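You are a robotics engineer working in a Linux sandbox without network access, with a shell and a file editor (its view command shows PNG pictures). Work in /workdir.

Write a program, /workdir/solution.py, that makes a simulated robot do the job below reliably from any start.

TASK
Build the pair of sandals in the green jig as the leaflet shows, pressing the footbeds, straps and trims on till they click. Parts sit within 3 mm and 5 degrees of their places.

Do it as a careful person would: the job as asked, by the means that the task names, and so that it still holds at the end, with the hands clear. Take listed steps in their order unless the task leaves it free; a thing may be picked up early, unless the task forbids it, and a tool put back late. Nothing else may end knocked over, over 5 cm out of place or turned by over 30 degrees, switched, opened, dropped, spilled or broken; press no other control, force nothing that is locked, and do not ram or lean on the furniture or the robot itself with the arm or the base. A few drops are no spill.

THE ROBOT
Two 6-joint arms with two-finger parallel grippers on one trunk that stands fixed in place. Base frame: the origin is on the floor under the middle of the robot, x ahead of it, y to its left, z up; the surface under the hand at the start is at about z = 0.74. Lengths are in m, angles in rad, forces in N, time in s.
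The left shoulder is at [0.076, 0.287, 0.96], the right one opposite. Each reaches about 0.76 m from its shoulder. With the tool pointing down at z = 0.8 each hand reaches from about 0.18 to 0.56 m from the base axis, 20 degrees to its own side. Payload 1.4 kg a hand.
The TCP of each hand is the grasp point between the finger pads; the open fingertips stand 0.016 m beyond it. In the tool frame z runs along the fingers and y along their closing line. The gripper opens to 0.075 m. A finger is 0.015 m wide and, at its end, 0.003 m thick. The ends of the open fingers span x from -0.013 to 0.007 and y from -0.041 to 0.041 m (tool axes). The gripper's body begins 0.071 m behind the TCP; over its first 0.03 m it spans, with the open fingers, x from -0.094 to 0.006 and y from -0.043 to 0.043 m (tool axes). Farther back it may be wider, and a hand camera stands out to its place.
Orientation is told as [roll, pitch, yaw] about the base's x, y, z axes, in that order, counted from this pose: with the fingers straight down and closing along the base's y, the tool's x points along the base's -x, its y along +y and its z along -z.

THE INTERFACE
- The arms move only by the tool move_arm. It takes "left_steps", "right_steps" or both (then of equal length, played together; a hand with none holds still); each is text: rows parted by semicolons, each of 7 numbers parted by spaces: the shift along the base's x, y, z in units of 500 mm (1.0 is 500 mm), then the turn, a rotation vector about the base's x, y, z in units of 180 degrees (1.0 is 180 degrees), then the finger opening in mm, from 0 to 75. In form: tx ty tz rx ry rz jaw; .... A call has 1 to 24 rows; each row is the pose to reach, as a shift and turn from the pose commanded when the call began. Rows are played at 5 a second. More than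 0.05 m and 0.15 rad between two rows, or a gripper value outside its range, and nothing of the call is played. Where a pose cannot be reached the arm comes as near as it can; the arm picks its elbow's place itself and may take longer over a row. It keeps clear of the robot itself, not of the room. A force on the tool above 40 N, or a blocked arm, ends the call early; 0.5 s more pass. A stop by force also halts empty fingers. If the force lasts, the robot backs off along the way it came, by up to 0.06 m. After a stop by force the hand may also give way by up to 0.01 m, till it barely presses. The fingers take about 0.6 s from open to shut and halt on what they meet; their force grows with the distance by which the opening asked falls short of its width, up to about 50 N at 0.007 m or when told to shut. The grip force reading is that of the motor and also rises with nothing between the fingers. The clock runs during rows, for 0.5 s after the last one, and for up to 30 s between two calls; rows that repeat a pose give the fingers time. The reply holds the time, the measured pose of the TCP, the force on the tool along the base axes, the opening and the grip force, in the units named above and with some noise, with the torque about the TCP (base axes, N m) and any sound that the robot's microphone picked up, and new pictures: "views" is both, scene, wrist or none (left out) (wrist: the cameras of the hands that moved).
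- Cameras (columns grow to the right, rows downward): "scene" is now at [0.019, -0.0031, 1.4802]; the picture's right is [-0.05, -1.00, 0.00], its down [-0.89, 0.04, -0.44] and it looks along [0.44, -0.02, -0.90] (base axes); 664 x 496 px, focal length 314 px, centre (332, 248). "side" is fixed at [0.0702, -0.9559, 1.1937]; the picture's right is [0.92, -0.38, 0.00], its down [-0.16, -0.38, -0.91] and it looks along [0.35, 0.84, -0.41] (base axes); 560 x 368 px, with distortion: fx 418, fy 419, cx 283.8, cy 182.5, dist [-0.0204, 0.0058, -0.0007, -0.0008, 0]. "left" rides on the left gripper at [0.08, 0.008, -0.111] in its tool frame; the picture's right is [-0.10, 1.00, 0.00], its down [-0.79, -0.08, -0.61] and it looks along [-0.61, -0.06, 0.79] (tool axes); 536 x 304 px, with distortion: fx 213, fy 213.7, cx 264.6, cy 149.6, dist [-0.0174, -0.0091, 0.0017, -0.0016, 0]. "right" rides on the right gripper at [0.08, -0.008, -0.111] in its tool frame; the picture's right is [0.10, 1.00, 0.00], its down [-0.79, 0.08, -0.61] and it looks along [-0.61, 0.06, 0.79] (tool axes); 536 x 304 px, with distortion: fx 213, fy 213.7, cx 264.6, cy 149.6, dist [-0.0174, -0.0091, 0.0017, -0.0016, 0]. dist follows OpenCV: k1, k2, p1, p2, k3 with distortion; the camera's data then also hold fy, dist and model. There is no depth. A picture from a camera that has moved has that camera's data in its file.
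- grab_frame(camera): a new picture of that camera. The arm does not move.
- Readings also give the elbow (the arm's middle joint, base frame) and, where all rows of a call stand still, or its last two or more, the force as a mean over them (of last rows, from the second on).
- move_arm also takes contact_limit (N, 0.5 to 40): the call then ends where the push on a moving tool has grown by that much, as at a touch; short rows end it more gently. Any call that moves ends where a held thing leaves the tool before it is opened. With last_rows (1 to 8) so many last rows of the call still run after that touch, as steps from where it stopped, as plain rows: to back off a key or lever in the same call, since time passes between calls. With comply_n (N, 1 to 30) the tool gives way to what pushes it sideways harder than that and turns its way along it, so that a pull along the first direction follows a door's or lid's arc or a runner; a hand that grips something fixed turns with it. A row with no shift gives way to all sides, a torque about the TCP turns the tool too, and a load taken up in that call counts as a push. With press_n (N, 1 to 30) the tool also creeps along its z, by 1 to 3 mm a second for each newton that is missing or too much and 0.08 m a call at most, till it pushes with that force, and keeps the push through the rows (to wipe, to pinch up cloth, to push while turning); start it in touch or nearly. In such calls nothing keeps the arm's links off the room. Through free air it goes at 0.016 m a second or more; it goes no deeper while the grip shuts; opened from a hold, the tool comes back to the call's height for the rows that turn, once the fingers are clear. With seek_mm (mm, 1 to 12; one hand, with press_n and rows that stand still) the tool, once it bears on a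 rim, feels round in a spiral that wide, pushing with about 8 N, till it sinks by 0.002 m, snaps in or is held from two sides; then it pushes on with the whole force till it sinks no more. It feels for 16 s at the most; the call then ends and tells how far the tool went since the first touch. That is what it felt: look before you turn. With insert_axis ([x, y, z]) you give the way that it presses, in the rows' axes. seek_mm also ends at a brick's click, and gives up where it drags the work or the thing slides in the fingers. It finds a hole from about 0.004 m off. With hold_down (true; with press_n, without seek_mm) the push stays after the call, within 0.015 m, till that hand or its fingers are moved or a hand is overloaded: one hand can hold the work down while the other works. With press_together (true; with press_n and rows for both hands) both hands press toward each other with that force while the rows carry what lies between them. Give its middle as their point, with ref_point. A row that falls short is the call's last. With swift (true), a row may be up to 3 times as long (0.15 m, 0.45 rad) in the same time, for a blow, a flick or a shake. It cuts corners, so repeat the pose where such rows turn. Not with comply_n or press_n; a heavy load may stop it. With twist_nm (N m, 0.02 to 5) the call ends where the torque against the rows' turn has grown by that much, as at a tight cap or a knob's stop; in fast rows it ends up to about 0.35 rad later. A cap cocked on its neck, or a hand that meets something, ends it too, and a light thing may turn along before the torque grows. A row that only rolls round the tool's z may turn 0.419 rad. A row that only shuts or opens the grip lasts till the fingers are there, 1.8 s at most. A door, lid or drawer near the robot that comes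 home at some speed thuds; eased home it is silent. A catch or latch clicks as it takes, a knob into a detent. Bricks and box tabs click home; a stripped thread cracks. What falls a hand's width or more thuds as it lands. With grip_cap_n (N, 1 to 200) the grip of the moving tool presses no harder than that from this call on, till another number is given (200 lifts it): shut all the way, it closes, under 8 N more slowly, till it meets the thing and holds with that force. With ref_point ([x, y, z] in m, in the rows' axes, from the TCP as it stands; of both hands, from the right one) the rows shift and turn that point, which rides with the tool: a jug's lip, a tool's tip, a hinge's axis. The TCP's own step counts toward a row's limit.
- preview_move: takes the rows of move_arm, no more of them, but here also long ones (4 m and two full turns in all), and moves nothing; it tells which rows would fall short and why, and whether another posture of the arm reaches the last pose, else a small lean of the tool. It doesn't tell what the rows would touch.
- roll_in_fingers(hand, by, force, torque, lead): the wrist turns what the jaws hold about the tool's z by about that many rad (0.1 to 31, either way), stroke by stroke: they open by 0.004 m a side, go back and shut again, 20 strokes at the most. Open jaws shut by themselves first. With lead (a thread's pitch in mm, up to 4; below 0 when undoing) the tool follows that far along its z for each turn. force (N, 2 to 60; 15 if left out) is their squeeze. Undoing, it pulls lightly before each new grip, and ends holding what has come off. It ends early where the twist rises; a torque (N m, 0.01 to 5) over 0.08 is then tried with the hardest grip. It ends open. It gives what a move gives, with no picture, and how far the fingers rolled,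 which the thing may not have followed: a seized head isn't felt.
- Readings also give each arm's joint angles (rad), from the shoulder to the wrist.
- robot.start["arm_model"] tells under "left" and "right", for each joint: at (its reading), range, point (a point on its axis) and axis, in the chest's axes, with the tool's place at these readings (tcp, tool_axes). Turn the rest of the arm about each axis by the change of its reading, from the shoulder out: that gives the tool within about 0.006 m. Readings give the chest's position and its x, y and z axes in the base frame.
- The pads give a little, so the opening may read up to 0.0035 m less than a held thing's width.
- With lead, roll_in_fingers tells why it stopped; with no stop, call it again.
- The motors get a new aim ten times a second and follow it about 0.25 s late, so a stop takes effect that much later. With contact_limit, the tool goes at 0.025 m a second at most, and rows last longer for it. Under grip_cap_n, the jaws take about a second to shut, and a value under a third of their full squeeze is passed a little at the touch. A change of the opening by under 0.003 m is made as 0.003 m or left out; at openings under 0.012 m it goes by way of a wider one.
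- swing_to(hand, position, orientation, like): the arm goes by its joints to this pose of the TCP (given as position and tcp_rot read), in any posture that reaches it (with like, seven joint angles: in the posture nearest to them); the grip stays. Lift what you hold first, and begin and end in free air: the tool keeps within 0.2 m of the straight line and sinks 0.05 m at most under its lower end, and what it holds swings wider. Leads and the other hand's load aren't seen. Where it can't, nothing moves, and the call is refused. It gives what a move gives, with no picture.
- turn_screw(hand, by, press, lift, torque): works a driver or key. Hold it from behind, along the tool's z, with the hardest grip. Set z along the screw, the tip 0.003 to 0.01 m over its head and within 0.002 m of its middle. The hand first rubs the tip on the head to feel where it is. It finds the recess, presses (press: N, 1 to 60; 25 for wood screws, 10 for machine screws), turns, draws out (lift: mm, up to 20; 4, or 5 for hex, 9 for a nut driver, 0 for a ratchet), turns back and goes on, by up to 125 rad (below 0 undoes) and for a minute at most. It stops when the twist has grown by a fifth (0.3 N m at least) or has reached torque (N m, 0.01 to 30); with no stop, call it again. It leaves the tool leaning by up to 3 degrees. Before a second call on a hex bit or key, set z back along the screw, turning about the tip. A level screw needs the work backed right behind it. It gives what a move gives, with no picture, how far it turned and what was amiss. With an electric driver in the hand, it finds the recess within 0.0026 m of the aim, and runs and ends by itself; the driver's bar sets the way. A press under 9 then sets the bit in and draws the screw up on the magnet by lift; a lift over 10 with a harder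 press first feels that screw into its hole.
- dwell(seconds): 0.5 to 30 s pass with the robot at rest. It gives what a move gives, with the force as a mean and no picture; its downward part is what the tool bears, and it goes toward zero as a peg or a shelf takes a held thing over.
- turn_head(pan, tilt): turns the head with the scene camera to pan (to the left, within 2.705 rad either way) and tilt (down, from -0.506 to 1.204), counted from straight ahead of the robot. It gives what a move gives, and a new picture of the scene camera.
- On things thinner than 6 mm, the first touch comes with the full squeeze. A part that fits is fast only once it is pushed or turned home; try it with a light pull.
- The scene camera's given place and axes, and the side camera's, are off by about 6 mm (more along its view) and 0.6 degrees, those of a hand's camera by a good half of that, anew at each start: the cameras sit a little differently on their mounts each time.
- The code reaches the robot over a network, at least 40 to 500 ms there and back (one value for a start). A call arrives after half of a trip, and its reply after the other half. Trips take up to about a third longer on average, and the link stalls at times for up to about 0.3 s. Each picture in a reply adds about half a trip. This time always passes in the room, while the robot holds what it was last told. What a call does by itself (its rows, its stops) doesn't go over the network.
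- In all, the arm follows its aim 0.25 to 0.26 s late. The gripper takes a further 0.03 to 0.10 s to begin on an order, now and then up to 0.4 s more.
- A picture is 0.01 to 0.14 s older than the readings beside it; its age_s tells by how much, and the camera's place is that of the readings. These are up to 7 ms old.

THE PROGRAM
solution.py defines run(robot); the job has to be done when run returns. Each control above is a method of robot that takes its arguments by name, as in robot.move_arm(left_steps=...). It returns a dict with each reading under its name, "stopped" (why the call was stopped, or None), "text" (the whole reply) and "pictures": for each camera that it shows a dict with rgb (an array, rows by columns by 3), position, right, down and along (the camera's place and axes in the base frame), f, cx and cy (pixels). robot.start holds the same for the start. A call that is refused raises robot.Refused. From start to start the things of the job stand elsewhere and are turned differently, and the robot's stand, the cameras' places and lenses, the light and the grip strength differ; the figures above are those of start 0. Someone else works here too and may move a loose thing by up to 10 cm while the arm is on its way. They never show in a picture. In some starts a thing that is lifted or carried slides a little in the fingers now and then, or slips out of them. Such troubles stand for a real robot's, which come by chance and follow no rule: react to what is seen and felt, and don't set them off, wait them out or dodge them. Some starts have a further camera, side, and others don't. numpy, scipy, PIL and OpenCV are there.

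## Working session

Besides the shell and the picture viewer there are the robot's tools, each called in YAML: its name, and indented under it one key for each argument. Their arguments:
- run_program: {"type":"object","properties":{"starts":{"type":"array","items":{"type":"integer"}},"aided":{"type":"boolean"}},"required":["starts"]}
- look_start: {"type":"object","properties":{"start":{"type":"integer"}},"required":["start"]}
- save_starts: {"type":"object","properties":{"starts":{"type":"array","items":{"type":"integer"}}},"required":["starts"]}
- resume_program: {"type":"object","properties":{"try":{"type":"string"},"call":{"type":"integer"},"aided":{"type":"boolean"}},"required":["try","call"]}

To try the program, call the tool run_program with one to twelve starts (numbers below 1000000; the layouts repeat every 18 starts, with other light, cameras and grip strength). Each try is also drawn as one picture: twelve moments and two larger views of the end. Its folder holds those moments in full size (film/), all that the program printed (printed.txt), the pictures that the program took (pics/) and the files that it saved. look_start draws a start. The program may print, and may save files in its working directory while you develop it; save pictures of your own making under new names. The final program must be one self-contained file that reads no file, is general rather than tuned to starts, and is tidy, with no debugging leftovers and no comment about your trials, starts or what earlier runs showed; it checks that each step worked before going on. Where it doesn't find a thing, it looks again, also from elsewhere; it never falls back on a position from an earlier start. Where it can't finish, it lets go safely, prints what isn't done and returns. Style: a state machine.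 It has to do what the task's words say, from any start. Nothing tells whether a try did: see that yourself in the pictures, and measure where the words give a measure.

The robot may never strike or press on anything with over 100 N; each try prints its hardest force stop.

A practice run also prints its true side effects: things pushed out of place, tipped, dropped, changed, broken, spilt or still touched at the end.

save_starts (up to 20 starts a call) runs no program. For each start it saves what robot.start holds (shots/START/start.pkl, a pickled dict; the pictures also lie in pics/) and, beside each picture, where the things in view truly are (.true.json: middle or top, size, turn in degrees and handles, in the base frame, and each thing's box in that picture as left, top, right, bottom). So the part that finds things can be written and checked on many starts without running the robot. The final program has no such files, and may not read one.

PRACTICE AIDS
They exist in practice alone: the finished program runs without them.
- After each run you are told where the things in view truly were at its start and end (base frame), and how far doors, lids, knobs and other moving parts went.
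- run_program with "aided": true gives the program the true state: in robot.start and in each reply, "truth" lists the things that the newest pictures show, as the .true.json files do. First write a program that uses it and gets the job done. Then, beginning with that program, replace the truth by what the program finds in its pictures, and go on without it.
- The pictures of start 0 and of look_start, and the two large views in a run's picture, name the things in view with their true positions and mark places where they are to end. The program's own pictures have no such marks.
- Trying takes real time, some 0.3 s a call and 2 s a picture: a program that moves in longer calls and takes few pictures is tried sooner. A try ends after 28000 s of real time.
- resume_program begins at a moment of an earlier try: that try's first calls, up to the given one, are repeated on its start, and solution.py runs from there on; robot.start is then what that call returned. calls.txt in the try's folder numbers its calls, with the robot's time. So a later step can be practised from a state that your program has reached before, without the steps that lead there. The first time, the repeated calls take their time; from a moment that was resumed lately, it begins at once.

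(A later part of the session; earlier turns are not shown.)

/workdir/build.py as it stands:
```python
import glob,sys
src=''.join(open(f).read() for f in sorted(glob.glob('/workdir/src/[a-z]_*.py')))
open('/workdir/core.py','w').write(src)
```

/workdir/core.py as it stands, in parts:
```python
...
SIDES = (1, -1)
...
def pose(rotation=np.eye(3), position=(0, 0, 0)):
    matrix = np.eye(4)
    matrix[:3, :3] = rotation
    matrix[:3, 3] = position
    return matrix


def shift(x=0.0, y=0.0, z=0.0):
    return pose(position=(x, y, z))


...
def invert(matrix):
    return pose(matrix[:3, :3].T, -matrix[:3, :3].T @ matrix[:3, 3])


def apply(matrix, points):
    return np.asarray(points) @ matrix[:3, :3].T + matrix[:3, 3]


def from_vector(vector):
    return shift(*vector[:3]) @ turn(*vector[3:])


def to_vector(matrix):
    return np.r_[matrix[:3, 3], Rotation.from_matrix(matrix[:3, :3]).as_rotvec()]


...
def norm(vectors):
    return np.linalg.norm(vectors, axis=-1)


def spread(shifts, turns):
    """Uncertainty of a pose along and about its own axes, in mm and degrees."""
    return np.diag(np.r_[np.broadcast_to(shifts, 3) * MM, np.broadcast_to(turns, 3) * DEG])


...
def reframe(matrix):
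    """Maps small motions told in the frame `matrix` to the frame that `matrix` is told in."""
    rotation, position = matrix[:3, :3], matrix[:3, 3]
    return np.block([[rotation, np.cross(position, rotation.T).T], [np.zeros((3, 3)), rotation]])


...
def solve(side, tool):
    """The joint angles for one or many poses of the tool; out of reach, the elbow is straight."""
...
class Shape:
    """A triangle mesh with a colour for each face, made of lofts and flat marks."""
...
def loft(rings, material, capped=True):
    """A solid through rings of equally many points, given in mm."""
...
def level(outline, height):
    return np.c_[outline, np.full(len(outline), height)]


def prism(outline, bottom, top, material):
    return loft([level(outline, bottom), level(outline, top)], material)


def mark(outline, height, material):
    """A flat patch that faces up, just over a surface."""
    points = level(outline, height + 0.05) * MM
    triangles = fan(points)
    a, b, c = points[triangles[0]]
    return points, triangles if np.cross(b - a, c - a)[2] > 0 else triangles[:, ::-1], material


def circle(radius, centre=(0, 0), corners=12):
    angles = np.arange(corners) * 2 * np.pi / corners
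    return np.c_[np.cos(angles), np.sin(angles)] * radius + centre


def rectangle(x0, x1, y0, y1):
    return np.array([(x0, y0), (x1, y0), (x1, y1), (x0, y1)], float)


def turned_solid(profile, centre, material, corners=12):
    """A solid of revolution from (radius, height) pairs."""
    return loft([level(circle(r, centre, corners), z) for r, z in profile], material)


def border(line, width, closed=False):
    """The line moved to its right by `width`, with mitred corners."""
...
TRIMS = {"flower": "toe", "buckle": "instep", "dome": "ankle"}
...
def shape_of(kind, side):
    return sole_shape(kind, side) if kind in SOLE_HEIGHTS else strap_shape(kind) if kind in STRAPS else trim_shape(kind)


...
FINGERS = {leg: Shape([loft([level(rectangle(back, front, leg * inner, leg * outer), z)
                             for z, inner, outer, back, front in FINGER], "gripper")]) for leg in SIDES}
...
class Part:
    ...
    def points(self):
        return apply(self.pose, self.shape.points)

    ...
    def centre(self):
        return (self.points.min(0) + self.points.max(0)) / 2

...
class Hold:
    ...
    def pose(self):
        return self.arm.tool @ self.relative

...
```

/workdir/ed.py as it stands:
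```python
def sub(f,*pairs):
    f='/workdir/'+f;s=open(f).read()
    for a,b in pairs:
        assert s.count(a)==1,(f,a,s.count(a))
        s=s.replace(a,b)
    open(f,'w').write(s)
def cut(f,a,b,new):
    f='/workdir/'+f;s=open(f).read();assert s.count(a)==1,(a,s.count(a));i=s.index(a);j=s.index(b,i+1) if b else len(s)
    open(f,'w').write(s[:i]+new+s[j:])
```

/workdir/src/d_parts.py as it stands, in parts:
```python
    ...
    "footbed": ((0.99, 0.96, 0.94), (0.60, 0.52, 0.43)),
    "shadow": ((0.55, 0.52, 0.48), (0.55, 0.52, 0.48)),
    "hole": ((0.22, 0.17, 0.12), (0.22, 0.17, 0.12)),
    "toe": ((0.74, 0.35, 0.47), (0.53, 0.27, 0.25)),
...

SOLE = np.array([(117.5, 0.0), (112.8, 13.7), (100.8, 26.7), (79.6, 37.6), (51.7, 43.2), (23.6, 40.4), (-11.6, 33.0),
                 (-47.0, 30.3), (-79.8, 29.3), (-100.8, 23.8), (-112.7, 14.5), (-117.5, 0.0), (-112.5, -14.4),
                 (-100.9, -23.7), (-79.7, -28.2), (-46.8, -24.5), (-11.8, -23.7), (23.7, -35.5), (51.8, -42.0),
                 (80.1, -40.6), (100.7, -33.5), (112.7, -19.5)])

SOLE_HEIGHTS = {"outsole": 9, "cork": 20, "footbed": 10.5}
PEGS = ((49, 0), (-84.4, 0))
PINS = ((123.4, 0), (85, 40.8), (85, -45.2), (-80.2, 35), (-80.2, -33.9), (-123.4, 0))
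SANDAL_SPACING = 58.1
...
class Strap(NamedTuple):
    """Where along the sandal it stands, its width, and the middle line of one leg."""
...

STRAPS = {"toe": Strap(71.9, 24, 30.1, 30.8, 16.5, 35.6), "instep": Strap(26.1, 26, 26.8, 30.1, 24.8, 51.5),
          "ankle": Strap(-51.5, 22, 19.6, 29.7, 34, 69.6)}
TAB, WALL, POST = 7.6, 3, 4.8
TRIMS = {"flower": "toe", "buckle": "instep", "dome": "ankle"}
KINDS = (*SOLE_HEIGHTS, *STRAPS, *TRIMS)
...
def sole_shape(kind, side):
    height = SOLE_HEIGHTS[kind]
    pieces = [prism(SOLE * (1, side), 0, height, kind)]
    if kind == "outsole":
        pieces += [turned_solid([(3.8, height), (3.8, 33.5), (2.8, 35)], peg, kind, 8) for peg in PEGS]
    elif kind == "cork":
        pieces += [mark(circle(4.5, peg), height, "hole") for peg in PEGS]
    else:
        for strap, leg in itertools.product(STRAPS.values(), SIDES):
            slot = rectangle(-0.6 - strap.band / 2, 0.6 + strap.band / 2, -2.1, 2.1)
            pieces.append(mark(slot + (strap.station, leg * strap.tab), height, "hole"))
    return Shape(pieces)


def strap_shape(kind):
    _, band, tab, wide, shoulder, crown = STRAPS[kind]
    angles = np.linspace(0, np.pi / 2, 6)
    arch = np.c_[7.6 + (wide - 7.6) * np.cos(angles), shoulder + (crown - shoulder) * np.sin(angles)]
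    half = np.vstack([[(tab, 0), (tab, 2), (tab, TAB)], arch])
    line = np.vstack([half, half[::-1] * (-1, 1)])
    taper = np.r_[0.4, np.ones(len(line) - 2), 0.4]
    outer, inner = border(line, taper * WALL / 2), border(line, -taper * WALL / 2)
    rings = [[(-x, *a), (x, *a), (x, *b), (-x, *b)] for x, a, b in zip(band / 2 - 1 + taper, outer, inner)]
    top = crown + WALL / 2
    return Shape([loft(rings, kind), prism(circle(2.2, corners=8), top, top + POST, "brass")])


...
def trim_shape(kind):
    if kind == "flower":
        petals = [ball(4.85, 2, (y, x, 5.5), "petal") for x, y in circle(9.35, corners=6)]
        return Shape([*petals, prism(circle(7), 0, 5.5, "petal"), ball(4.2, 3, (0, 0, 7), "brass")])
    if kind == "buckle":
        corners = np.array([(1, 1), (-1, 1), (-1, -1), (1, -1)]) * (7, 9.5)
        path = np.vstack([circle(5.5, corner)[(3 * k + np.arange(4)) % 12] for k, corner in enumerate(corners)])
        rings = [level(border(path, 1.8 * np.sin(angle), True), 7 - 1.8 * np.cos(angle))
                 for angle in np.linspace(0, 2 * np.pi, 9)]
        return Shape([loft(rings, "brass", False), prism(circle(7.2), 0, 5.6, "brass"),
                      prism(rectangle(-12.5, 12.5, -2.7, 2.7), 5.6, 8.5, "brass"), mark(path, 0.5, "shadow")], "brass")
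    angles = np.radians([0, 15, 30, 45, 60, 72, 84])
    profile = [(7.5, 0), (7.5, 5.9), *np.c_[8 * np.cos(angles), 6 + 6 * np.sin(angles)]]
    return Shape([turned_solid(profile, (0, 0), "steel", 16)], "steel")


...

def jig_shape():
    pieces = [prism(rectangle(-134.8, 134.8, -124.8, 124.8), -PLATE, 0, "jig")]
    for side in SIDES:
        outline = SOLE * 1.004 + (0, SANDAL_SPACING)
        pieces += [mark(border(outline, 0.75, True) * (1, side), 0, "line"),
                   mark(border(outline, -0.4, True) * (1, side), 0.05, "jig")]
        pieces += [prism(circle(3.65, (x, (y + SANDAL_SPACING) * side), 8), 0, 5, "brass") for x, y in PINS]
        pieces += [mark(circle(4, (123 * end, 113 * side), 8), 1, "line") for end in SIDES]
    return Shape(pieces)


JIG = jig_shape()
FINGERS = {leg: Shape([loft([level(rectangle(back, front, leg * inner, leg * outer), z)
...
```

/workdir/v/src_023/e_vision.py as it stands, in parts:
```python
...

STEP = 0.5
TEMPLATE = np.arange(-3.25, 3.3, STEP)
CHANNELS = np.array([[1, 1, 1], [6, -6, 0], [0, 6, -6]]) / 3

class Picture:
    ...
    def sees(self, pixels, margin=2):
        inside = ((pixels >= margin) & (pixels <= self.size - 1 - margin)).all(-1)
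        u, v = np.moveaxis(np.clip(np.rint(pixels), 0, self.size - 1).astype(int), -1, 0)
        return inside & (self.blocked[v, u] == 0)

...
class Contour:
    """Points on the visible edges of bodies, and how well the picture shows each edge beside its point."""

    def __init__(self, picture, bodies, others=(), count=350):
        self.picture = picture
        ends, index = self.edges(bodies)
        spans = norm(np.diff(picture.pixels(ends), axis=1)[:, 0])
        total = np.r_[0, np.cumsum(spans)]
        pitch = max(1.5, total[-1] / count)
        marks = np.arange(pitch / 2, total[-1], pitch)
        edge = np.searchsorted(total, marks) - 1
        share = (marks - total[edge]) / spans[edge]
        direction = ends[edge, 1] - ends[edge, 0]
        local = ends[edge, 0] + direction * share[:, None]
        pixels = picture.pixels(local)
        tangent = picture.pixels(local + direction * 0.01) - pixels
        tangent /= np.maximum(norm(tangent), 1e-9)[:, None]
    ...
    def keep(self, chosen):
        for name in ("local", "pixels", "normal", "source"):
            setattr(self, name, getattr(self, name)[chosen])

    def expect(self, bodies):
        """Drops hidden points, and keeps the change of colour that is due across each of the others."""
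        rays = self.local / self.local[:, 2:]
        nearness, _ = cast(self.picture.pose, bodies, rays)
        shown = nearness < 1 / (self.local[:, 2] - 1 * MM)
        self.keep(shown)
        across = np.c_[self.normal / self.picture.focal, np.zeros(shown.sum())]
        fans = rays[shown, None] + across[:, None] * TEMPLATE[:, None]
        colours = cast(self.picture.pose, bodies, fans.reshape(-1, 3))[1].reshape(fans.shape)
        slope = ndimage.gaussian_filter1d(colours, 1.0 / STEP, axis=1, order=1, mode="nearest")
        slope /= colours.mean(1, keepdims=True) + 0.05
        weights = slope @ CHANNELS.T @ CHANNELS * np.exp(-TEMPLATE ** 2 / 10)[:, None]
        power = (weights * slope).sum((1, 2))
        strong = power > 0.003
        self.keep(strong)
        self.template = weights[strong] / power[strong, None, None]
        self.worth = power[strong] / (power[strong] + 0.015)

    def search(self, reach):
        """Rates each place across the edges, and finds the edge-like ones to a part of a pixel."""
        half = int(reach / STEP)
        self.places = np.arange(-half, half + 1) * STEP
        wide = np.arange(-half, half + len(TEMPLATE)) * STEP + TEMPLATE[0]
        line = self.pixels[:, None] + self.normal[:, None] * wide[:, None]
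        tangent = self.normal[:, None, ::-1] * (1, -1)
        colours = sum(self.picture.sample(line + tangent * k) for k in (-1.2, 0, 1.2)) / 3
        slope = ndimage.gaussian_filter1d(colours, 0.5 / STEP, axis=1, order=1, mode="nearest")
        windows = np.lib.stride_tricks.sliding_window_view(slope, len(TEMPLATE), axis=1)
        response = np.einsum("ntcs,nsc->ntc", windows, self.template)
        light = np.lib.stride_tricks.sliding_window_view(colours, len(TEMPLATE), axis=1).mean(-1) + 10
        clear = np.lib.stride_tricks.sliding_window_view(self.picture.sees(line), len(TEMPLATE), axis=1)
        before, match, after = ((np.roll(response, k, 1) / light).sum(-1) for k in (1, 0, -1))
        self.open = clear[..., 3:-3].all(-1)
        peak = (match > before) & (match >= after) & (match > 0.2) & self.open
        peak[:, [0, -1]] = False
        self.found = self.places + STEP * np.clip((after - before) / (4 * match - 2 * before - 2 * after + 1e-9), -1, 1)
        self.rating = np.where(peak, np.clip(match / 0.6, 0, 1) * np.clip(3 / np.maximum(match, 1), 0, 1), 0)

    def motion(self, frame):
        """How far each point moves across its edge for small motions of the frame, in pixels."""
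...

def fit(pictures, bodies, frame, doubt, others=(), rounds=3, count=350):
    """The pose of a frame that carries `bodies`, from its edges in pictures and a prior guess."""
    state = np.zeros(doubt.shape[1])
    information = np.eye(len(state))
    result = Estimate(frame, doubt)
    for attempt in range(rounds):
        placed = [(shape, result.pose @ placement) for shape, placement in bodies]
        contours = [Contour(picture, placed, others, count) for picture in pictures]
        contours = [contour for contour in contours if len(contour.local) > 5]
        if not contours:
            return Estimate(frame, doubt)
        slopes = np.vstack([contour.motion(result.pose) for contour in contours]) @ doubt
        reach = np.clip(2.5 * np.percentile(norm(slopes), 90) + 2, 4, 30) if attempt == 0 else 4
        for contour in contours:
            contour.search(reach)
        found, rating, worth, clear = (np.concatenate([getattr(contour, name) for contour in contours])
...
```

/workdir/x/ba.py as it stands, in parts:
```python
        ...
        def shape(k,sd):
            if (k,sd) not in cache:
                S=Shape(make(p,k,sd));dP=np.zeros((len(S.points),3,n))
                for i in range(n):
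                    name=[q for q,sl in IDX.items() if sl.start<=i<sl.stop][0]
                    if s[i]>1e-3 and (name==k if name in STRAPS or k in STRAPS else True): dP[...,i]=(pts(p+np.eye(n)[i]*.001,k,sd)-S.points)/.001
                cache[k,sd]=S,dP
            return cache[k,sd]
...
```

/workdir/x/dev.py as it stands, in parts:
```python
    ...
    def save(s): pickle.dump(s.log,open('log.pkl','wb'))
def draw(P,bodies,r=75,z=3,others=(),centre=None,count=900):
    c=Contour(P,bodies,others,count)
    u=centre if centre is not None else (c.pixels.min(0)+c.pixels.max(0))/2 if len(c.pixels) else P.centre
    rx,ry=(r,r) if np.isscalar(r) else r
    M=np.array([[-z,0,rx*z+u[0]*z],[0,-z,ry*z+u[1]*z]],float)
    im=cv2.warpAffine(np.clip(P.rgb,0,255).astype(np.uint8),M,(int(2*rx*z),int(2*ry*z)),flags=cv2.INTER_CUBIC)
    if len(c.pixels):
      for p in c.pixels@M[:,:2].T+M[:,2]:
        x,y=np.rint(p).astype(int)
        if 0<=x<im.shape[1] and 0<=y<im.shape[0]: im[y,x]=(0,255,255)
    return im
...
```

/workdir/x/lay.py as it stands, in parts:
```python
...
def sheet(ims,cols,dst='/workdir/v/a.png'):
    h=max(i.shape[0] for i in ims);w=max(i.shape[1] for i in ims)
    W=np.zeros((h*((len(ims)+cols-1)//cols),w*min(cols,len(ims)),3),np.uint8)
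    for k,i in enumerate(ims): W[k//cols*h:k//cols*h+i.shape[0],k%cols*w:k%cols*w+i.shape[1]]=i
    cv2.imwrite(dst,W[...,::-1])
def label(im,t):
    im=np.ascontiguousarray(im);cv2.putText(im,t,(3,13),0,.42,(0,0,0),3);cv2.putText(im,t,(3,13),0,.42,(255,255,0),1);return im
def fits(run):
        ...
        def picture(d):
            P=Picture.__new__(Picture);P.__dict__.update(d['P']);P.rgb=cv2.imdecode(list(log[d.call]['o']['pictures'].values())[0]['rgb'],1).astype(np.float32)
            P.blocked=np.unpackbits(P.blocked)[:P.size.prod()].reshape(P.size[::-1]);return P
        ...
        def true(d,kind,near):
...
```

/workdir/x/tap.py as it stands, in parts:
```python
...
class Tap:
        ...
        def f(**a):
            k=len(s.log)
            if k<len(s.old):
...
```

View /workdir/v/a.png

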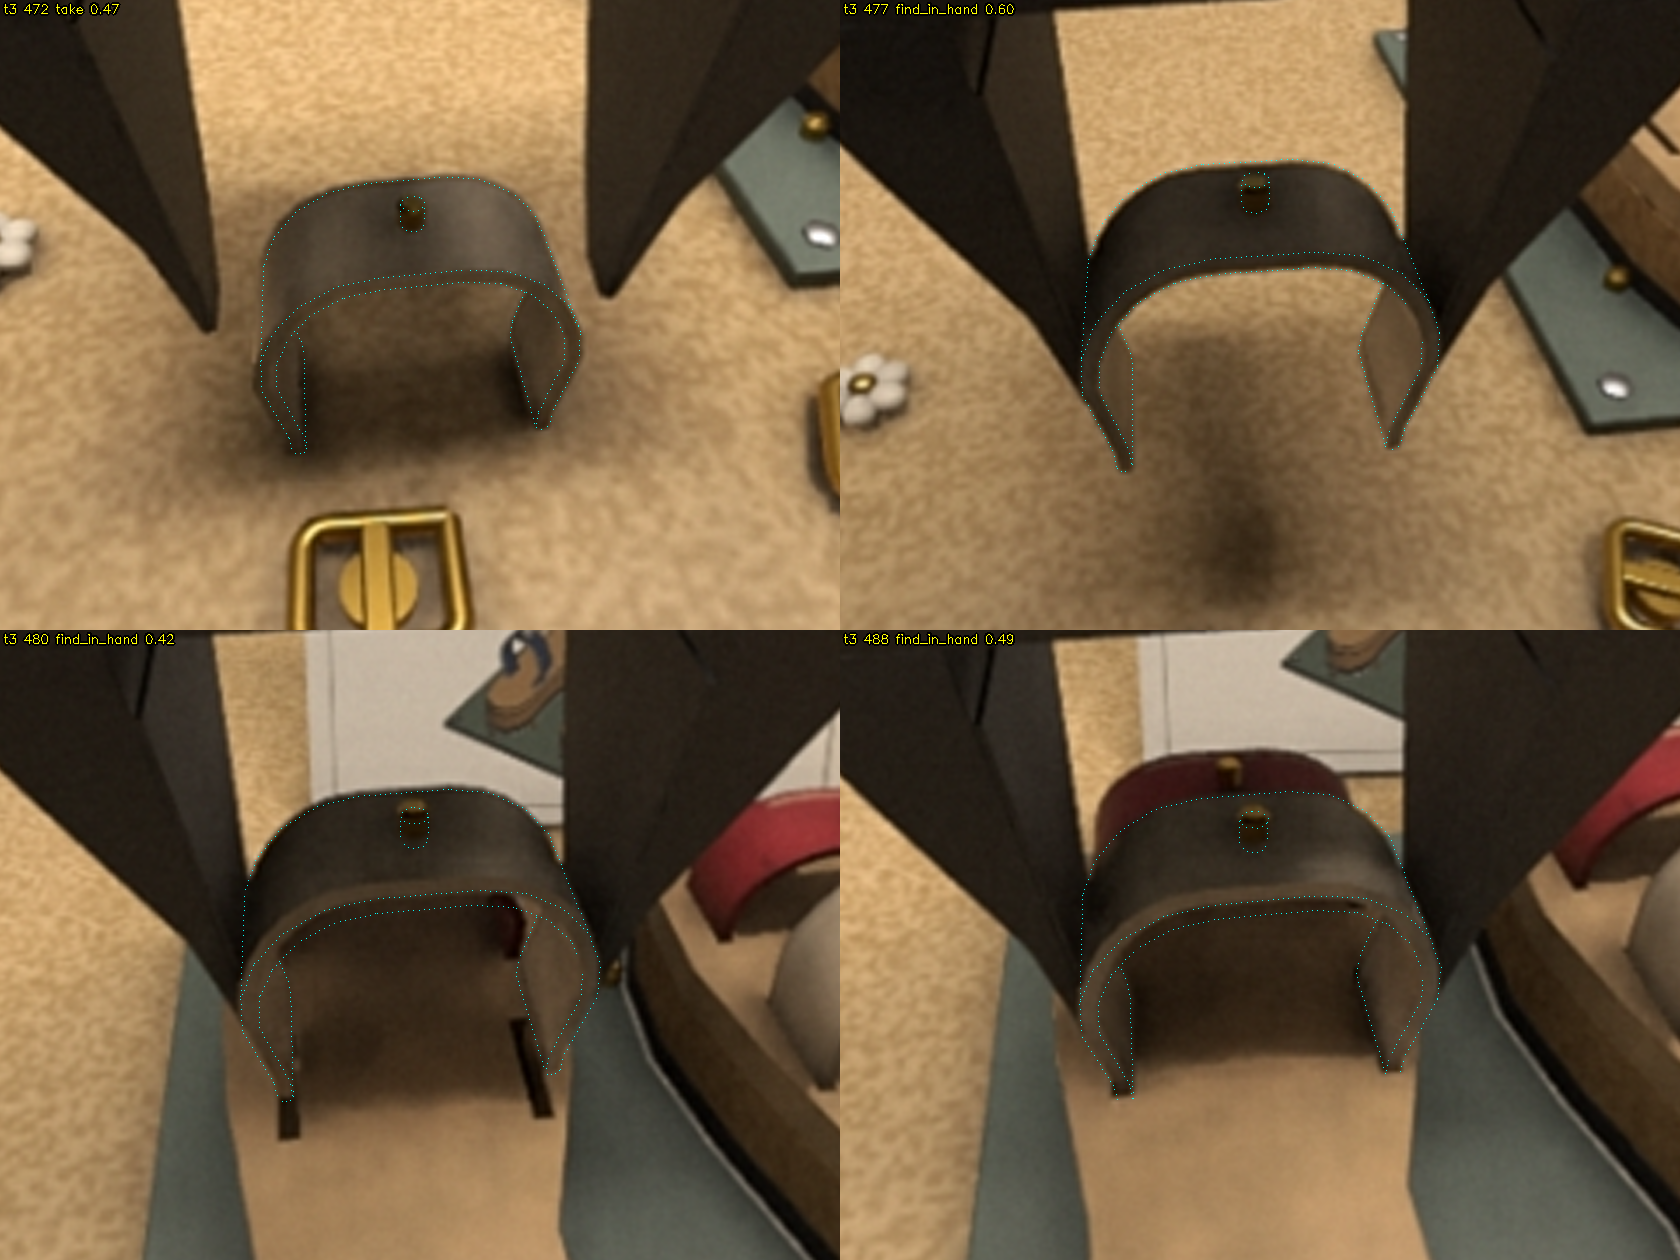

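```bash
cd /workdir && cp -r src v/src_027
python3 - <<'E'
from ed import *
cut('src/d_parts.py','SOLE = np.array','SOLE_HEIGHTS =','''SOLE = np.array([(118.4, -0.3), (113.1, 13.8), (101.2, 26.6), (80.2, 37.4), (51.9, 42.9), (23.5, 40.1), (-11.6, 32.8),
                 (-47.0, 30.0), (-79.6, 29.1), (-100.9, 23.5), (-112.4, 14.6), (-117.7, -0.3), (-112.5, -14.8),
                 (-100.7, -24.2), (-79.7, -28.7), (-47.1, -25.0), (-11.4, -24.0), (23.4, -35.8), (51.9, -42.4),
                 (80.6, -41.4), (101.3, -34.1), (113.2, -20.1)])

''')
sub('src/d_parts.py',
('"footbed": 10.5}','"footbed": 10.8}'),
('PEGS = ((49, 0), (-84.4, 0))','PEGS = ((49.8, -0.3), (-84.4, -0.3))'),
('PINS = ((123.4, 0), (85, 40.8), (85, -45.2), (-80.2, 35), (-80.2, -33.9), (-123.4, 0))','PINS = ((122.8, -0.2), (84.9, 40.3), (84.9, -45.2), (-79.8, 34.5), (-79.8, -34), (-122.4, -0.3))'),
('''STRAPS = {"toe": Strap(71.9, 24, 30.1, 30.8, 16.5, 35.6), "instep": Strap(26.1, 26, 26.8, 30.1, 24.8, 51.5),
          "ankle": Strap(-51.5, 22, 19.6, 29.7, 34, 69.6)}
TAB, WALL, POST = 7.6, 3, 4.8''','''STRAPS = {"toe": Strap(72, 24.1, 30.2, 31, 17.1, 36.2), "instep": Strap(25.9, 26.1, 26.8, 30.4, 25.4, 52.5),
          "ankle": Strap(-51.6, 22.1, 19.7, 30, 34.3, 70.1)}
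TAB, WALL, POST = 7.8, 2.6, 4.5'''),
('[(3.8, height), (3.8, 33.5), (2.8, 35)], peg, kind, 8) for peg in PEGS]','[(3.95, height), (3.95, 33.8), (2.85, 35)], (x, side * y), kind, 8) for x, y in PEGS]'),
('mark(circle(4.5, peg), height, "hole") for peg in PEGS]','mark(circle(4.75, (x, side * y)), height, "hole") for x, y in PEGS]'),
('prism(circle(2.2, corners=8), top','prism(circle(2.35, corners=8), top'),
('prism(circle(7), 0, 5.5, "petal")','prism(circle(7), 0, 5.5, "brass")'),
(', mark(path, 0.5, "shadow")], "brass")','], "brass")'),
('    "shadow": ((0.55, 0.52, 0.48), (0.55, 0.52, 0.48)),\n',''),
)
cut('src/d_parts.py','def jig_shape','JIG = ','''def jig_shape():
    pieces = [prism(rectangle(-134.3, 134.3, -124.2, 124.2), -6.7, 0, "jig")]
    for side in SIDES:
        outline = SOLE + (-0.2, SANDAL_SPACING)
        pieces += [mark(border(outline, 0.5, True) * (1, side), 0.7, "line"),
                   mark(border(outline, -0.4, True) * (1, side), 0.75, "jig")]
        pieces += [turned_solid([(3.7, 0), (3.7, 5.5), (2.65, 7)], (x, (y + SANDAL_SPACING) * side), "brass", 10) for x, y in PINS]
        pieces += [mark(circle(2.8, (122.6 * end, 112.3 * side), 8), 1, "line") for end in SIDES]
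    return Shape(pieces)


''')
sub('src/e_vision.py',
('''    """Points on the visible edges of bodies, and how well the picture shows each edge beside its point."""

    def __init__(self, picture, bodies, others=(), count=350):
        self.picture = picture
''','''    """Points on the visible edges of bodies, and how well the picture shows each edge beside its point.

    Where the light is unknown, as in a hand's shadow, any change of colour counts as an edge.
    """

    def __init__(self, picture, bodies, others=(), count=350, shaded=False):
        self.picture, self.shaded = picture, shaded
'''),
('''        self.keep(shown)
''','''        self.keep(shown)
        self.worth = np.ones(shown.sum())
        if self.shaded:
            return
'''),
('''        windows = np.lib.stride_tricks.sliding_window_view(slope, len(TEMPLATE), axis=1)
        response = np.einsum("ntcs,nsc->ntc", windows, self.template)
        light = np.lib.stride_tricks.sliding_window_view(colours, len(TEMPLATE), axis=1).mean(-1) + 10
        clear = np.lib.stride_tricks.sliding_window_view(self.picture.sees(line), len(TEMPLATE), axis=1)
        before, match, after = ((np.roll(response, k, 1) / light).sum(-1) for k in (1, 0, -1))
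''','''        slope, light, clear = (np.lib.stride_tricks.sliding_window_view(values, len(TEMPLATE), axis=1)
                               for values in (slope, colours + 10, self.picture.sees(line)))
        light = light.mean(-1)
        if self.shaded:
            response = slope @ np.exp(-TEMPLATE ** 2 / BW)* BG
            before, match, after = (norm(np.roll(response, k, 1) / light @ (CHANNELS.T*BC)) for k in (1, 0, -1))
        else:
            response = np.einsum("ntcs,nsc->ntc", slope, self.template)
            before, match, after = ((np.roll(response, k, 1) / light).sum(-1) for k in (1, 0, -1))
'''),
('np.clip(match / 0.6, 0, 1) * np.clip(3 / np.maximum(match, 1), 0, 1), 0)','np.clip(match / 0.6, 0, 1) * np.clip(3 / np.maximum(match, 1), self.shaded, 1), 0)'),
('STEP = 0.5\n','STEP = 0.5\nBW,BG,BC=0.7,5,(1,1,1)\n'),
('others=(), rounds=3, count=350):','others=(), rounds=3, count=350, shaded=False):'),
('Contour(picture, placed, others, count) for','Contour(picture, placed, others, count, shaded) for'),
)
E
python3 build.py; cd x; cat > g1.py <<'E'
# consistency of in-hand fits over the pictures of one hold
from lay import *
import sys
def holds():
    out=[]
    for run in('027_start3','027_start7','027_start11'):
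        F=fits(run);cur=None
        for d in F:
            if d.who in('take','hand_over'): cur=None
            if d.who=='find_in_hand':
                if cur is None: cur=[];out.append((run,cur))
                if not cur or cur[-1].call!=d.call: cur.append(d)
    return [(r,h) for r,h in out if len(h)>=4]
if __name__=='__main__':
  H=holds();rng=np.random.default_rng(0)
  for opt in sys.argv[1:]:
    kw={};exec(opt,core.__dict__,kw);tot={}
    for k in list(kw):
        if k.isupper(): setattr(core,k,kw.pop(k))
    for run,h in H:
        h=h[:8];R0=invert(h[0].P['pose'])@h[0].pose;res=[];sup=[];c=h[0].bodies[0][0].points.mean(0)
        for d in h:
            P=d.picture;f=fit([P],d.bodies,P.pose@R0,spread(2,2.5),d.others,rounds=4,**kw);res.append(to_vector(invert(R0@shift(*c))@invert(P.pose)@f.pose@shift(*c)));sup.append(f.support)
        res=np.array(res)*1000;dev=res-np.median(res,0);k=h[0].kind
        tot.setdefault(k,[]).append((np.sqrt((dev**2).mean(0)),np.mean(sup)))
    print(opt)
    for k in KINDS:
        if k in tot: print('  %-8s n=%2d'%(k,len(tot[k])),np.sqrt(np.mean([a**2 for a,s in tot[k]],0)).round(2).tolist(),'sup %.2f'%np.mean([s for a,s in tot[k]]))
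E
OMP_NUM_THREADS=1 python3 g1.py "shaded=False" "shaded=True"
```

```text
shaded=False
  outsole  n= 7 [0.22, 0.26, 0.17, 2.53, 3.25, 3.18] sup 0.87
  cork     n=17 [0.13, 0.06, 0.1, 2.14, 3.69, 1.19] sup 0.81
  footbed  n= 4 [0.27, 0.05, 0.18, 2.57, 1.36, 0.54] sup 0.85
  toe      n= 4 [0.13, 0.03, 0.09, 2.49, 2.58, 3.38] sup 0.78
  instep   n= 4 [0.31, 0.05, 0.42, 3.71, 9.33, 6.97] sup 0.61
  ankle    n= 2 [0.18, 0.03, 0.19, 1.68, 4.32, 1.45] sup 0.67
  flower   n= 1 [0.19, 0.28, 0.26, 8.06, 4.06, 3.0] sup 0.33
  buckle   n= 3 [0.36, 0.45, 0.5, 3.6, 19.01, 2.38] sup 0.44
  dome     n= 2 [0.27, 0.42, 0.25, 1.31, 1.47, 0.46] sup 0.29
shaded=True
  outsole  n= 7 [0.27, 0.31, 0.23, 3.17, 3.31, 3.2] sup 0.93
  cork     n=17 [0.05, 0.03, 0.09, 2.06, 3.72, 0.84] sup 0.91
  footbed  n= 4 [0.05, 0.03, 0.04, 1.57, 0.96, 0.63] sup 0.88
  toe      n= 4 [0.1, 0.03, 0.12, 3.38, 4.59, 3.02] sup 0.87
  instep   n= 4 [0.17, 0.03, 0.1, 2.5, 4.03, 2.86] sup 0.80
  ankle    n= 2 [0.09, 0.03, 0.09, 2.21, 2.01, 0.85] sup 0.77
  flower   n= 1 [0.54, 0.5, 1.33, 13.01, 17.16, 4.8] sup 0.47
  buckle   n= 3 [0.65, 0.28, 1.56, 5.62, 7.45, 5.5] sup 0.62
  dome     n= 2 [0.6, 0.17, 0.54, 1.71, 7.25, 0.7] sup 0.54
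```

```bash
cd /workdir/x; OMP_NUM_THREADS=1 python3 g1.py "shaded=True;BW=0.25;BG=8" "shaded=True;BW=0.7;BG=9" "shaded=True;BW=0.7;BG=3" "shaded=True;BW=0.7;BG=5;BC=(1,2,2)" | grep -v "outsole\|footbed"; cat > g2.py <<'E'
from lay import *
import sys
ims=[]
for run,calls in((r.split(':')[0],r.split(':')[1].split(',')) for r in sys.argv[3:]):
    F=fits(run)
    for c in calls:
        d=[d for d in F if d.call==int(c) and d.who not in('locate','find_sandal')][-1];P=d.picture
        f=fit([P],d.bodies,d.pose,spread(2,2.5),d.others,rounds=4,shaded=True);f=fit([P],d.bodies,f.pose,spread(2,2.5),d.others,rounds=4,shaded=True)
        P.rgb=255*(P.rgb/255)**.7
        im=draw(P,[(d.bodies[0][0],f.pose)],eval(sys.argv[1]),float(sys.argv[2]),d.others,shaded=True);ims.append(label(im,'%s %s %.2f %s'%(c,d.who,f.support,to_vector(invert(d.pose)@f.pose)*1000)))
sheet(ims,2 if ims[0].shape[1]>480 else 4)
E
sed -i 's/def draw(P,bodies,r=75,z=3,others=(),centre=None,count=900):/def draw(P,bodies,r=75,z=3,others=(),centre=None,count=900,shaded=False):/; s/c=Contour(P,bodies,others,count)/c=Contour(P,bodies,others,count,shaded)/' dev.py
python3 g2.py "(34,24)" 7 027_start11:767,772,791,796,867,872,1090,1095,1058,1147,1152,1320,1327,1332,1341,785
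```

```text
shaded=True;BW=0.25;BG=8
  cork     n=17 [0.05, 0.03, 0.09, 2.05, 3.74, 0.91] sup 0.91
  toe      n= 4 [0.09, 0.03, 0.12, 3.17, 3.85, 3.01] sup 0.88
  instep   n= 4 [0.16, 0.04, 0.1, 2.4, 3.72, 2.7] sup 0.82
  ankle    n= 2 [0.1, 0.03, 0.1, 2.48, 2.02, 0.98] sup 0.79
  flower   n= 1 [0.35, 0.29, 0.88, 9.55, 11.81, 3.01] sup 0.51
  buckle   n= 3 [0.62, 0.59, 1.35, 6.64, 7.06, 6.04] sup 0.64
  dome     n= 2 [0.87, 0.32, 0.98, 2.66, 7.88, 0.62] sup 0.58
shaded=True;BW=0.7;BG=9
  cork     n=17 [0.05, 0.03, 0.09, 2.07, 3.73, 0.87] sup 0.91
  toe      n= 4 [0.1, 0.03, 0.12, 3.33, 4.6, 3.02] sup 0.87
  instep   n= 4 [0.17, 0.04, 0.11, 2.62, 4.11, 2.87] sup 0.82
  ankle    n= 2 [0.09, 0.03, 0.09, 2.15, 1.98, 0.8] sup 0.78
  flower   n= 1 [0.57, 0.52, 1.17, 11.56, 11.7, 2.93] sup 0.48
  buckle   n= 3 [0.71, 0.37, 1.61, 5.15, 9.48, 5.91] sup 0.64
  dome     n= 2 [0.5, 0.12, 0.31, 2.8, 7.17, 0.7] sup 0.56
shaded=True;BW=0.7;BG=3
  cork     n=17 [0.04, 0.03, 0.09, 1.78, 3.73, 0.79] sup 0.89
  toe      n= 4 [0.1, 0.03, 0.12, 3.43, 4.59, 3.09] sup 0.87
  instep   n= 4 [0.18, 0.02, 0.09, 2.44, 3.86, 2.61] sup 0.75
  ankle    n= 2 [0.09, 0.04, 0.09, 1.99, 2.26, 0.74] sup 0.75
  flower   n= 1 [0.21, 0.34, 0.76, 7.45, 17.44, 5.3] sup 0.44
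  buckle   n= 3 [0.62, 0.29, 1.01, 3.84, 7.3, 5.43] sup 0.61
  dome     n= 2 [0.68, 0.26, 0.66, 1.67, 7.51, 0.54] sup 0.51
shaded=True;BW=0.7;BG=5;BC=(1,2,2)
  cork     n=17 [0.05, 0.03, 0.09, 2.1, 3.77, 0.8] sup 0.88
  toe      n= 4 [0.12, 0.04, 0.12, 3.82, 4.78, 2.74] sup 0.87
  instep   n= 4 [0.18, 0.04, 0.1, 2.77, 4.23, 3.27] sup 0.80
  ankle    n= 2 [0.11, 0.03, 0.08, 4.24, 3.09, 1.45] sup 0.75
  flower   n= 1 [0.63, 0.44, 1.0, 16.75, 21.22, 1.28] sup 0.50
  buckle   n= 3 [0.65, 0.26, 1.56, 6.5, 7.86, 8.45] sup 0.63
  dome     n= 2 [0.93, 0.46, 1.04, 2.53, 8.54, 0.59] sup 0.57
```

View /workdir/v/a.png

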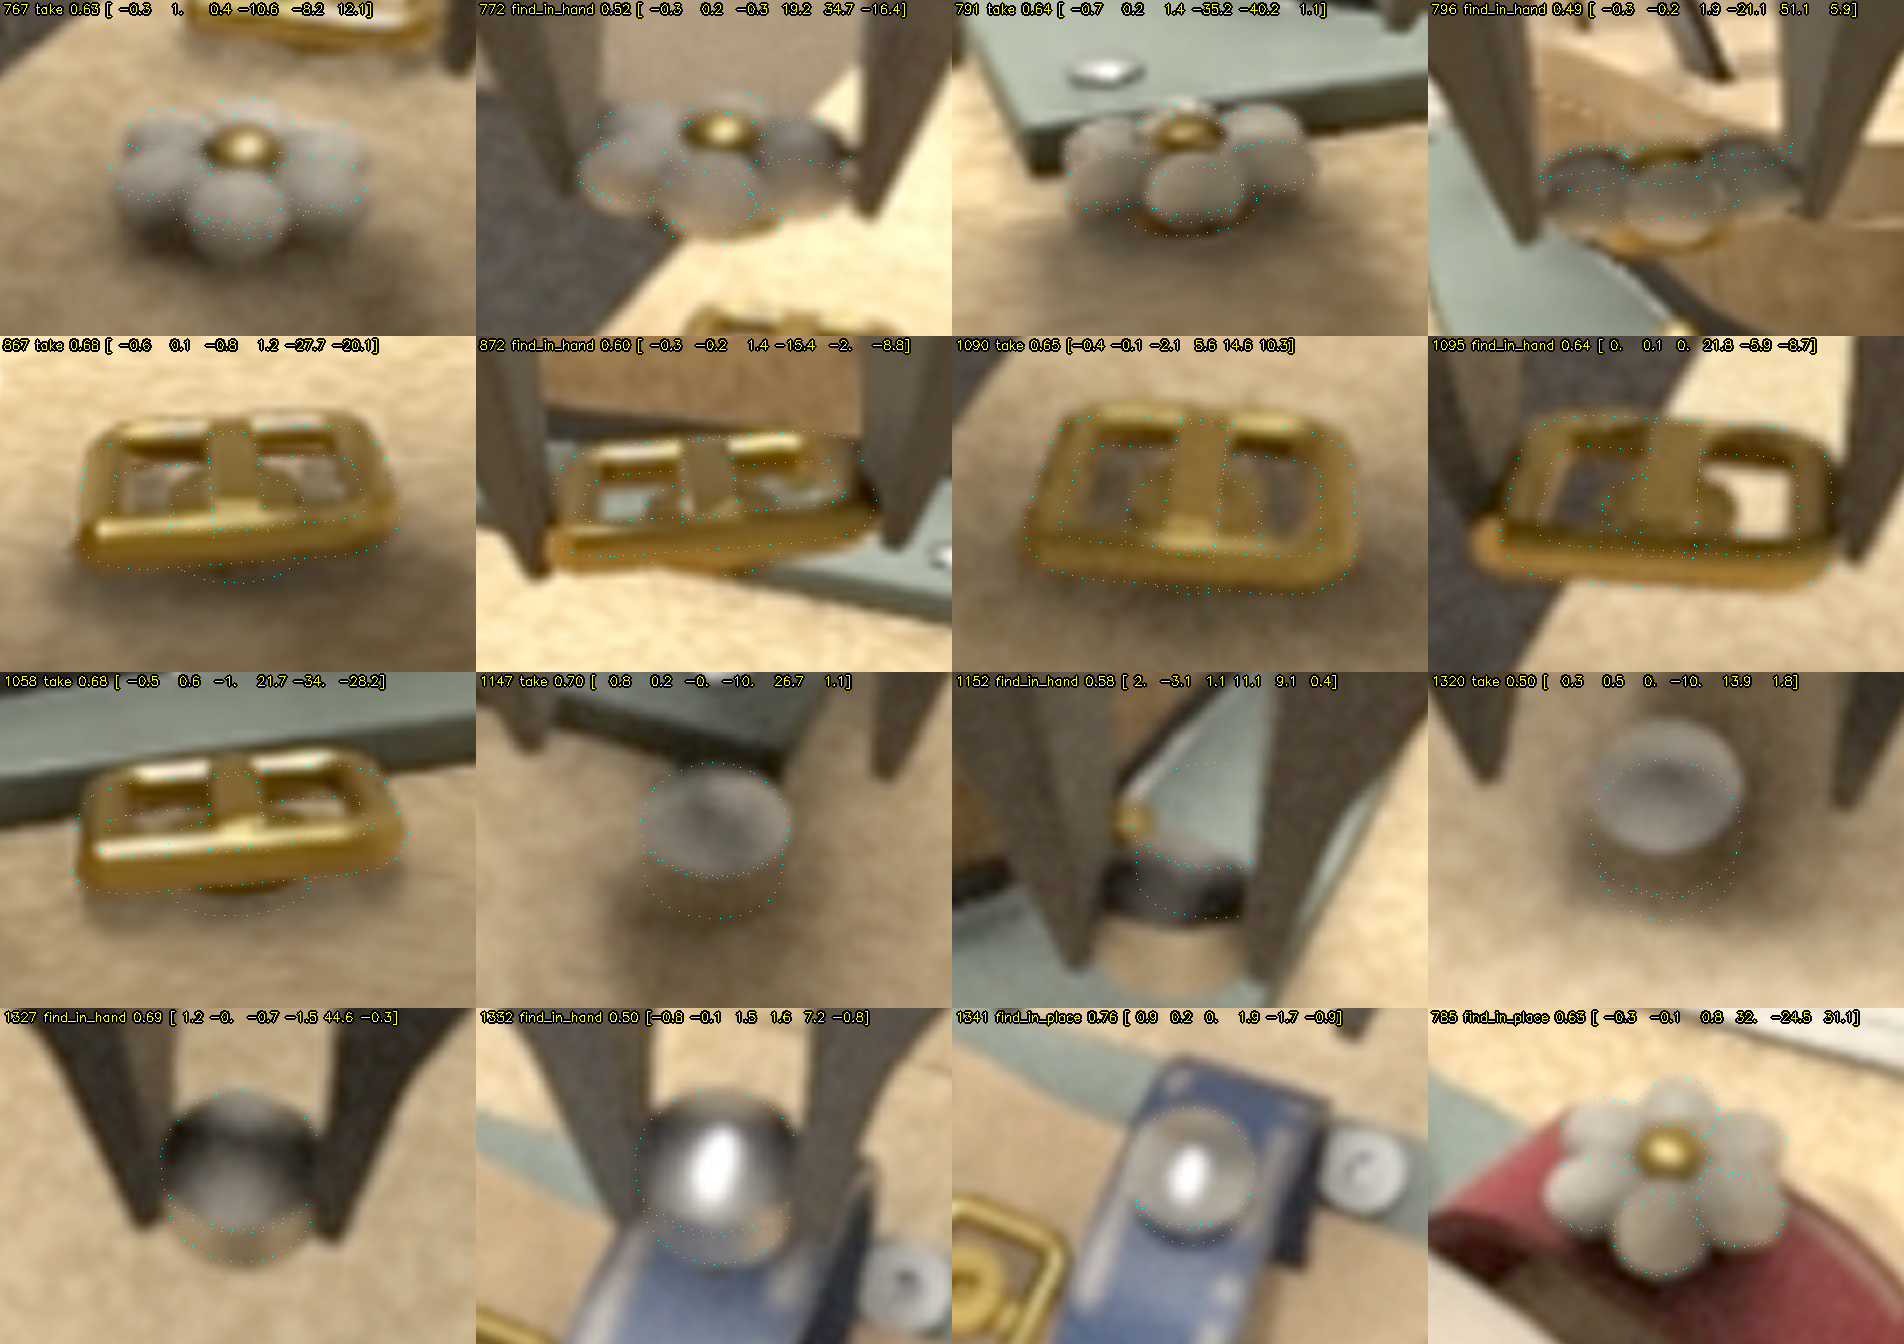

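```bash
cd /workdir/x; sed -i 's/^BW,BG,BC=.*/BW,BG,BC=0.3,6,(1,1,1)/' ../src/e_vision.py; python3 ../build.py; cat > ba2.py <<'E'
from lay import *
import sys
np.set_printoptions(precision=2,suppress=True,linewidth=170)
P0={'flower':[9,5,4.6,3,5.8,7.2,5.5,4.2,2.8,7.5],'buckle':[12.5,15,4.5,2.0,7,7.4,5.6,2.7,8.5,5.6],'dome':[7.6,5.9,8,6,6]}
def ell(a,b,c,centre,ang,mat,n=12):
    an=np.radians([-75,-45,-15,15,45,75]);R=np.array([[np.cos(ang),np.sin(ang)],[-np.sin(ang),np.cos(ang)]])
    return loft([level(circle(1.02*np.cos(t),corners=n)*(a,b)@R+centre[:2],centre[2]+1.02*c*np.sin(t)) for t in an],mat)
def make(p,kind):
    if kind=='flower':
        R,a,b,c,z,br,bh,cr,ch,cz=p
        return [ell(a,b,c,(R*np.cos(t),R*np.sin(t),z),t,'petal') for t in np.radians(30+60*np.arange(6))]+[prism(circle(br,corners=16),0,bh,'brass'),ell(cr,cr,ch,(0,0,cz),0,'brass')]
    if kind=='buckle':
        a,b,r,t,z,br,bh,w,top,bot=p
        corners=np.array([(1,1),(-1,1),(-1,-1),(1,-1)])*(a-r,b-r)
        path=np.vstack([circle(r,c)[(3*k+np.arange(4))%12] for k,c in enumerate(corners)])
        rings=[level(border(path,t*np.sin(an),True),z-t*np.cos(an)) for an in np.linspace(0,2*np.pi,9)]
        return [loft(rings,'brass',False),prism(circle(br,corners=16),0,bh,'brass'),prism(rectangle(-a,a,-w,w),bot,top,'brass')]
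    br,bh,r,z,h=p;an=np.radians([0,15,30,45,60,72,84])
    return [turned_solid([(br,0),(br,z-.1),*np.c_[r*np.cos(an),z+h*np.sin(an)]],(0,0),'steel',16)]
def pts(p,k): return np.vstack([q[0] for q in make(p,k)])
def items(run,J):
    F=fits(run);out=[]
    for i,d in enumerate(F):
        if d.kind not in TRIMS or d.who not in('take','find_in_hand','find_in_place') or (i+1<len(F) and F[i+1].call==d.call): continue
        G=J@invert(d.jig);T=d.true(d.kind,G@d.pose)
        if T is None or norm(T[:3,3]-(G@d.pose)[:3,3])>.012: continue
        loc=[e for e in F[max(0,i-4):i] if e.call==d.call and e.who=='locate'];P=d.picture;E=G@d.pose;P.pose=G@P.pose;others=[(s,G@t) for s,t in d.others]
        if loc:
            e=loc[0];f=fit([P],e.bodies,J,spread(2,.5),[b for b in others if b[0] in FINGERS.values()]+[(d.bodies[0][0],E)],count=700)
            H=J@invert(f.pose);P.pose=H@P.pose;E=H@E;others=[(s,H@t if s in FINGERS.values() else t) for s,t in others]
        c=(0,0,shape_of(d.kind,1).points[:,2].max()/2);ray=apply(E,c)-P.pose[:3,3];ray/=norm(ray)
        E=shift(*ray*((apply(T,c)-apply(E,c))@ray))@E;sd=.6 if loc else 2.
        D=reframe(pose(E[:3,:3].T))@np.c_[np.r_[np.eye(3)*.002+np.outer(ray,ray)*(sd/1000-.002),np.zeros((3,3))],np.r_[np.zeros((3,3)),np.eye(3)*(.06 if d.who=='find_in_hand' else .015)+np.diag([0,0,.04])]]
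        out.append(dict(P=P,k=d.kind,T=E,T0=E,D=D,others=others,name='%s:%d'%(run[-2:],d.call),w=.35 if d.who=='find_in_hand' else 1))
    return out
def adjust(I,kind,iters=10):
    p0=np.array(P0[kind],float);p=p0.copy();n=len(p)
    for it in range(iters):
        S=Shape(make(p,kind));dP=np.stack([(pts(p+np.eye(n)[i]*.001,kind)-S.points)/.001 for i in range(n)],-1);H=np.eye(n)/.7**2;g=(p0-p)/.7**2;back=[];st=np.zeros(3)
        for b in I:
            c=Contour(b['P'],[(S,b['T'])],b['others'],600,True)
            if len(c.local)<20: continue
            c.search(4);wd=max(.6,2-.3*it);A=c.motion(b['T']);u,v=c.source[:,1].astype(int),c.source[:,2].astype(int);sh=c.source[:,3][:,None,None]
            Bm=np.einsum('nk,nkp->np',A[:,:3],dP[u]*(1-sh)+dP[v]*sh);Di=np.linalg.inv(b['D']);Haa=Di.T@Di;ga=-Haa@to_vector(invert(b['T0'])@b['T'])
            cl=c.rating/(1+(c.found/wd)**2)**2;j=cl.argmax(1);i=np.arange(len(j));r=c.found[i,j];w=cl[i,j]*.3/.6**2;st+=((w*r*r).sum(),w.sum(),len(w)*.3/.36)
            Haa=Haa+A.T@(A*w[:,None]);Hab=A.T@(Bm*w[:,None]);ga=ga+A.T@(w*r);K=np.linalg.inv(Haa)
            H=H+b['w']*(Bm.T@(Bm*w[:,None])-Hab.T@K@Hab);g=g+b['w']*(Bm.T@(w*r)-Hab.T@K@ga);back.append((b,K,ga,Hab))
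        d=np.linalg.solve(H,g);p=p+d
        for b,K,ga,Hab in back: b['T']=b['T']@from_vector(K@(ga-Hab@d))
    print(kind,len(I),'%.2f/%.2f'%(np.sqrt(st[0]/st[1]),st[1]/st[2]),p,'\n   sd',np.sqrt(np.diag(np.linalg.inv(H))));return S
if __name__=='__main__':
    I=items('027_start11',shift(.55,-.03,.748));ims=[]
    for k in TRIMS:
        Q=[b for b in I if b['k']==k];S=adjust(Q,k,16)
        print('   along',np.array([(b['T'][:3,3]-b['T0'][:3,3])@b['P'].pose[:3,2]*1000 for b in Q]).round(1))
        for b in ([b for b in Q if b['w']==1][:3]+[b for b in Q if b['w']<1][::6])[:4]:
            P=copy.copy(b['P']);P.rgb=255*(P.rgb/255)**.7;ims.append(label(draw(P,[(S,b['T'])],(34,24),7,b['others'],shaded=True),b['name']))
    sheet(ims,4)
E
OMP_NUM_THREADS=1 python3 ba2.py
```

```text
flower 19 0.30/0.43 [8.53 5.49 4.7  3.58 5.45 6.99 5.5  3.9  2.17 7.77] 
   sd [0.14 0.18 0.13 0.12 0.17 0.25 0.7  0.16 0.28 0.25]
   along [ 0.1 -0.3  0.   0.1  0.1 -0.6 -0.1  0.  -0.  -0.   0.   0.  -0.   0.   0.  -0.   0.  -0.  -0. ]
buckle 52 0.32/0.46 [12.57 14.19  4.42  1.99  6.28  6.82  5.1   2.9   8.48  5.69] 
   sd [0.2  0.05 0.27 0.03 0.11 0.08 0.15 0.05 0.14 0.67]
   along [-0.7 -0.3  0.   0.  -0.1  0.  -0.  -0.  -0.   0.   0.  -0.  -0.   0.   0.6  0.1  0.1  0.1  0.   0.   0.1  0.1  0.1  0.1  0.1  0.1  0.1  0.9  0.1  0.1  0.1  0.1  0.1
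  0.1  0.1  0.1  0.2  0.1  0.1  0.1  0.4  0.6  0.7  0.   0.   0.   0.4  0.1  1.   0.1  0.   0. ]
dome 6 0.29/0.42 [7.89 5.9  7.91 6.65 5.96] 
   sd [0.21 0.7  0.17 0.48 0.64]
   along [ 0.2 -0.1 -0.   0.  -0.  -0.1]
```

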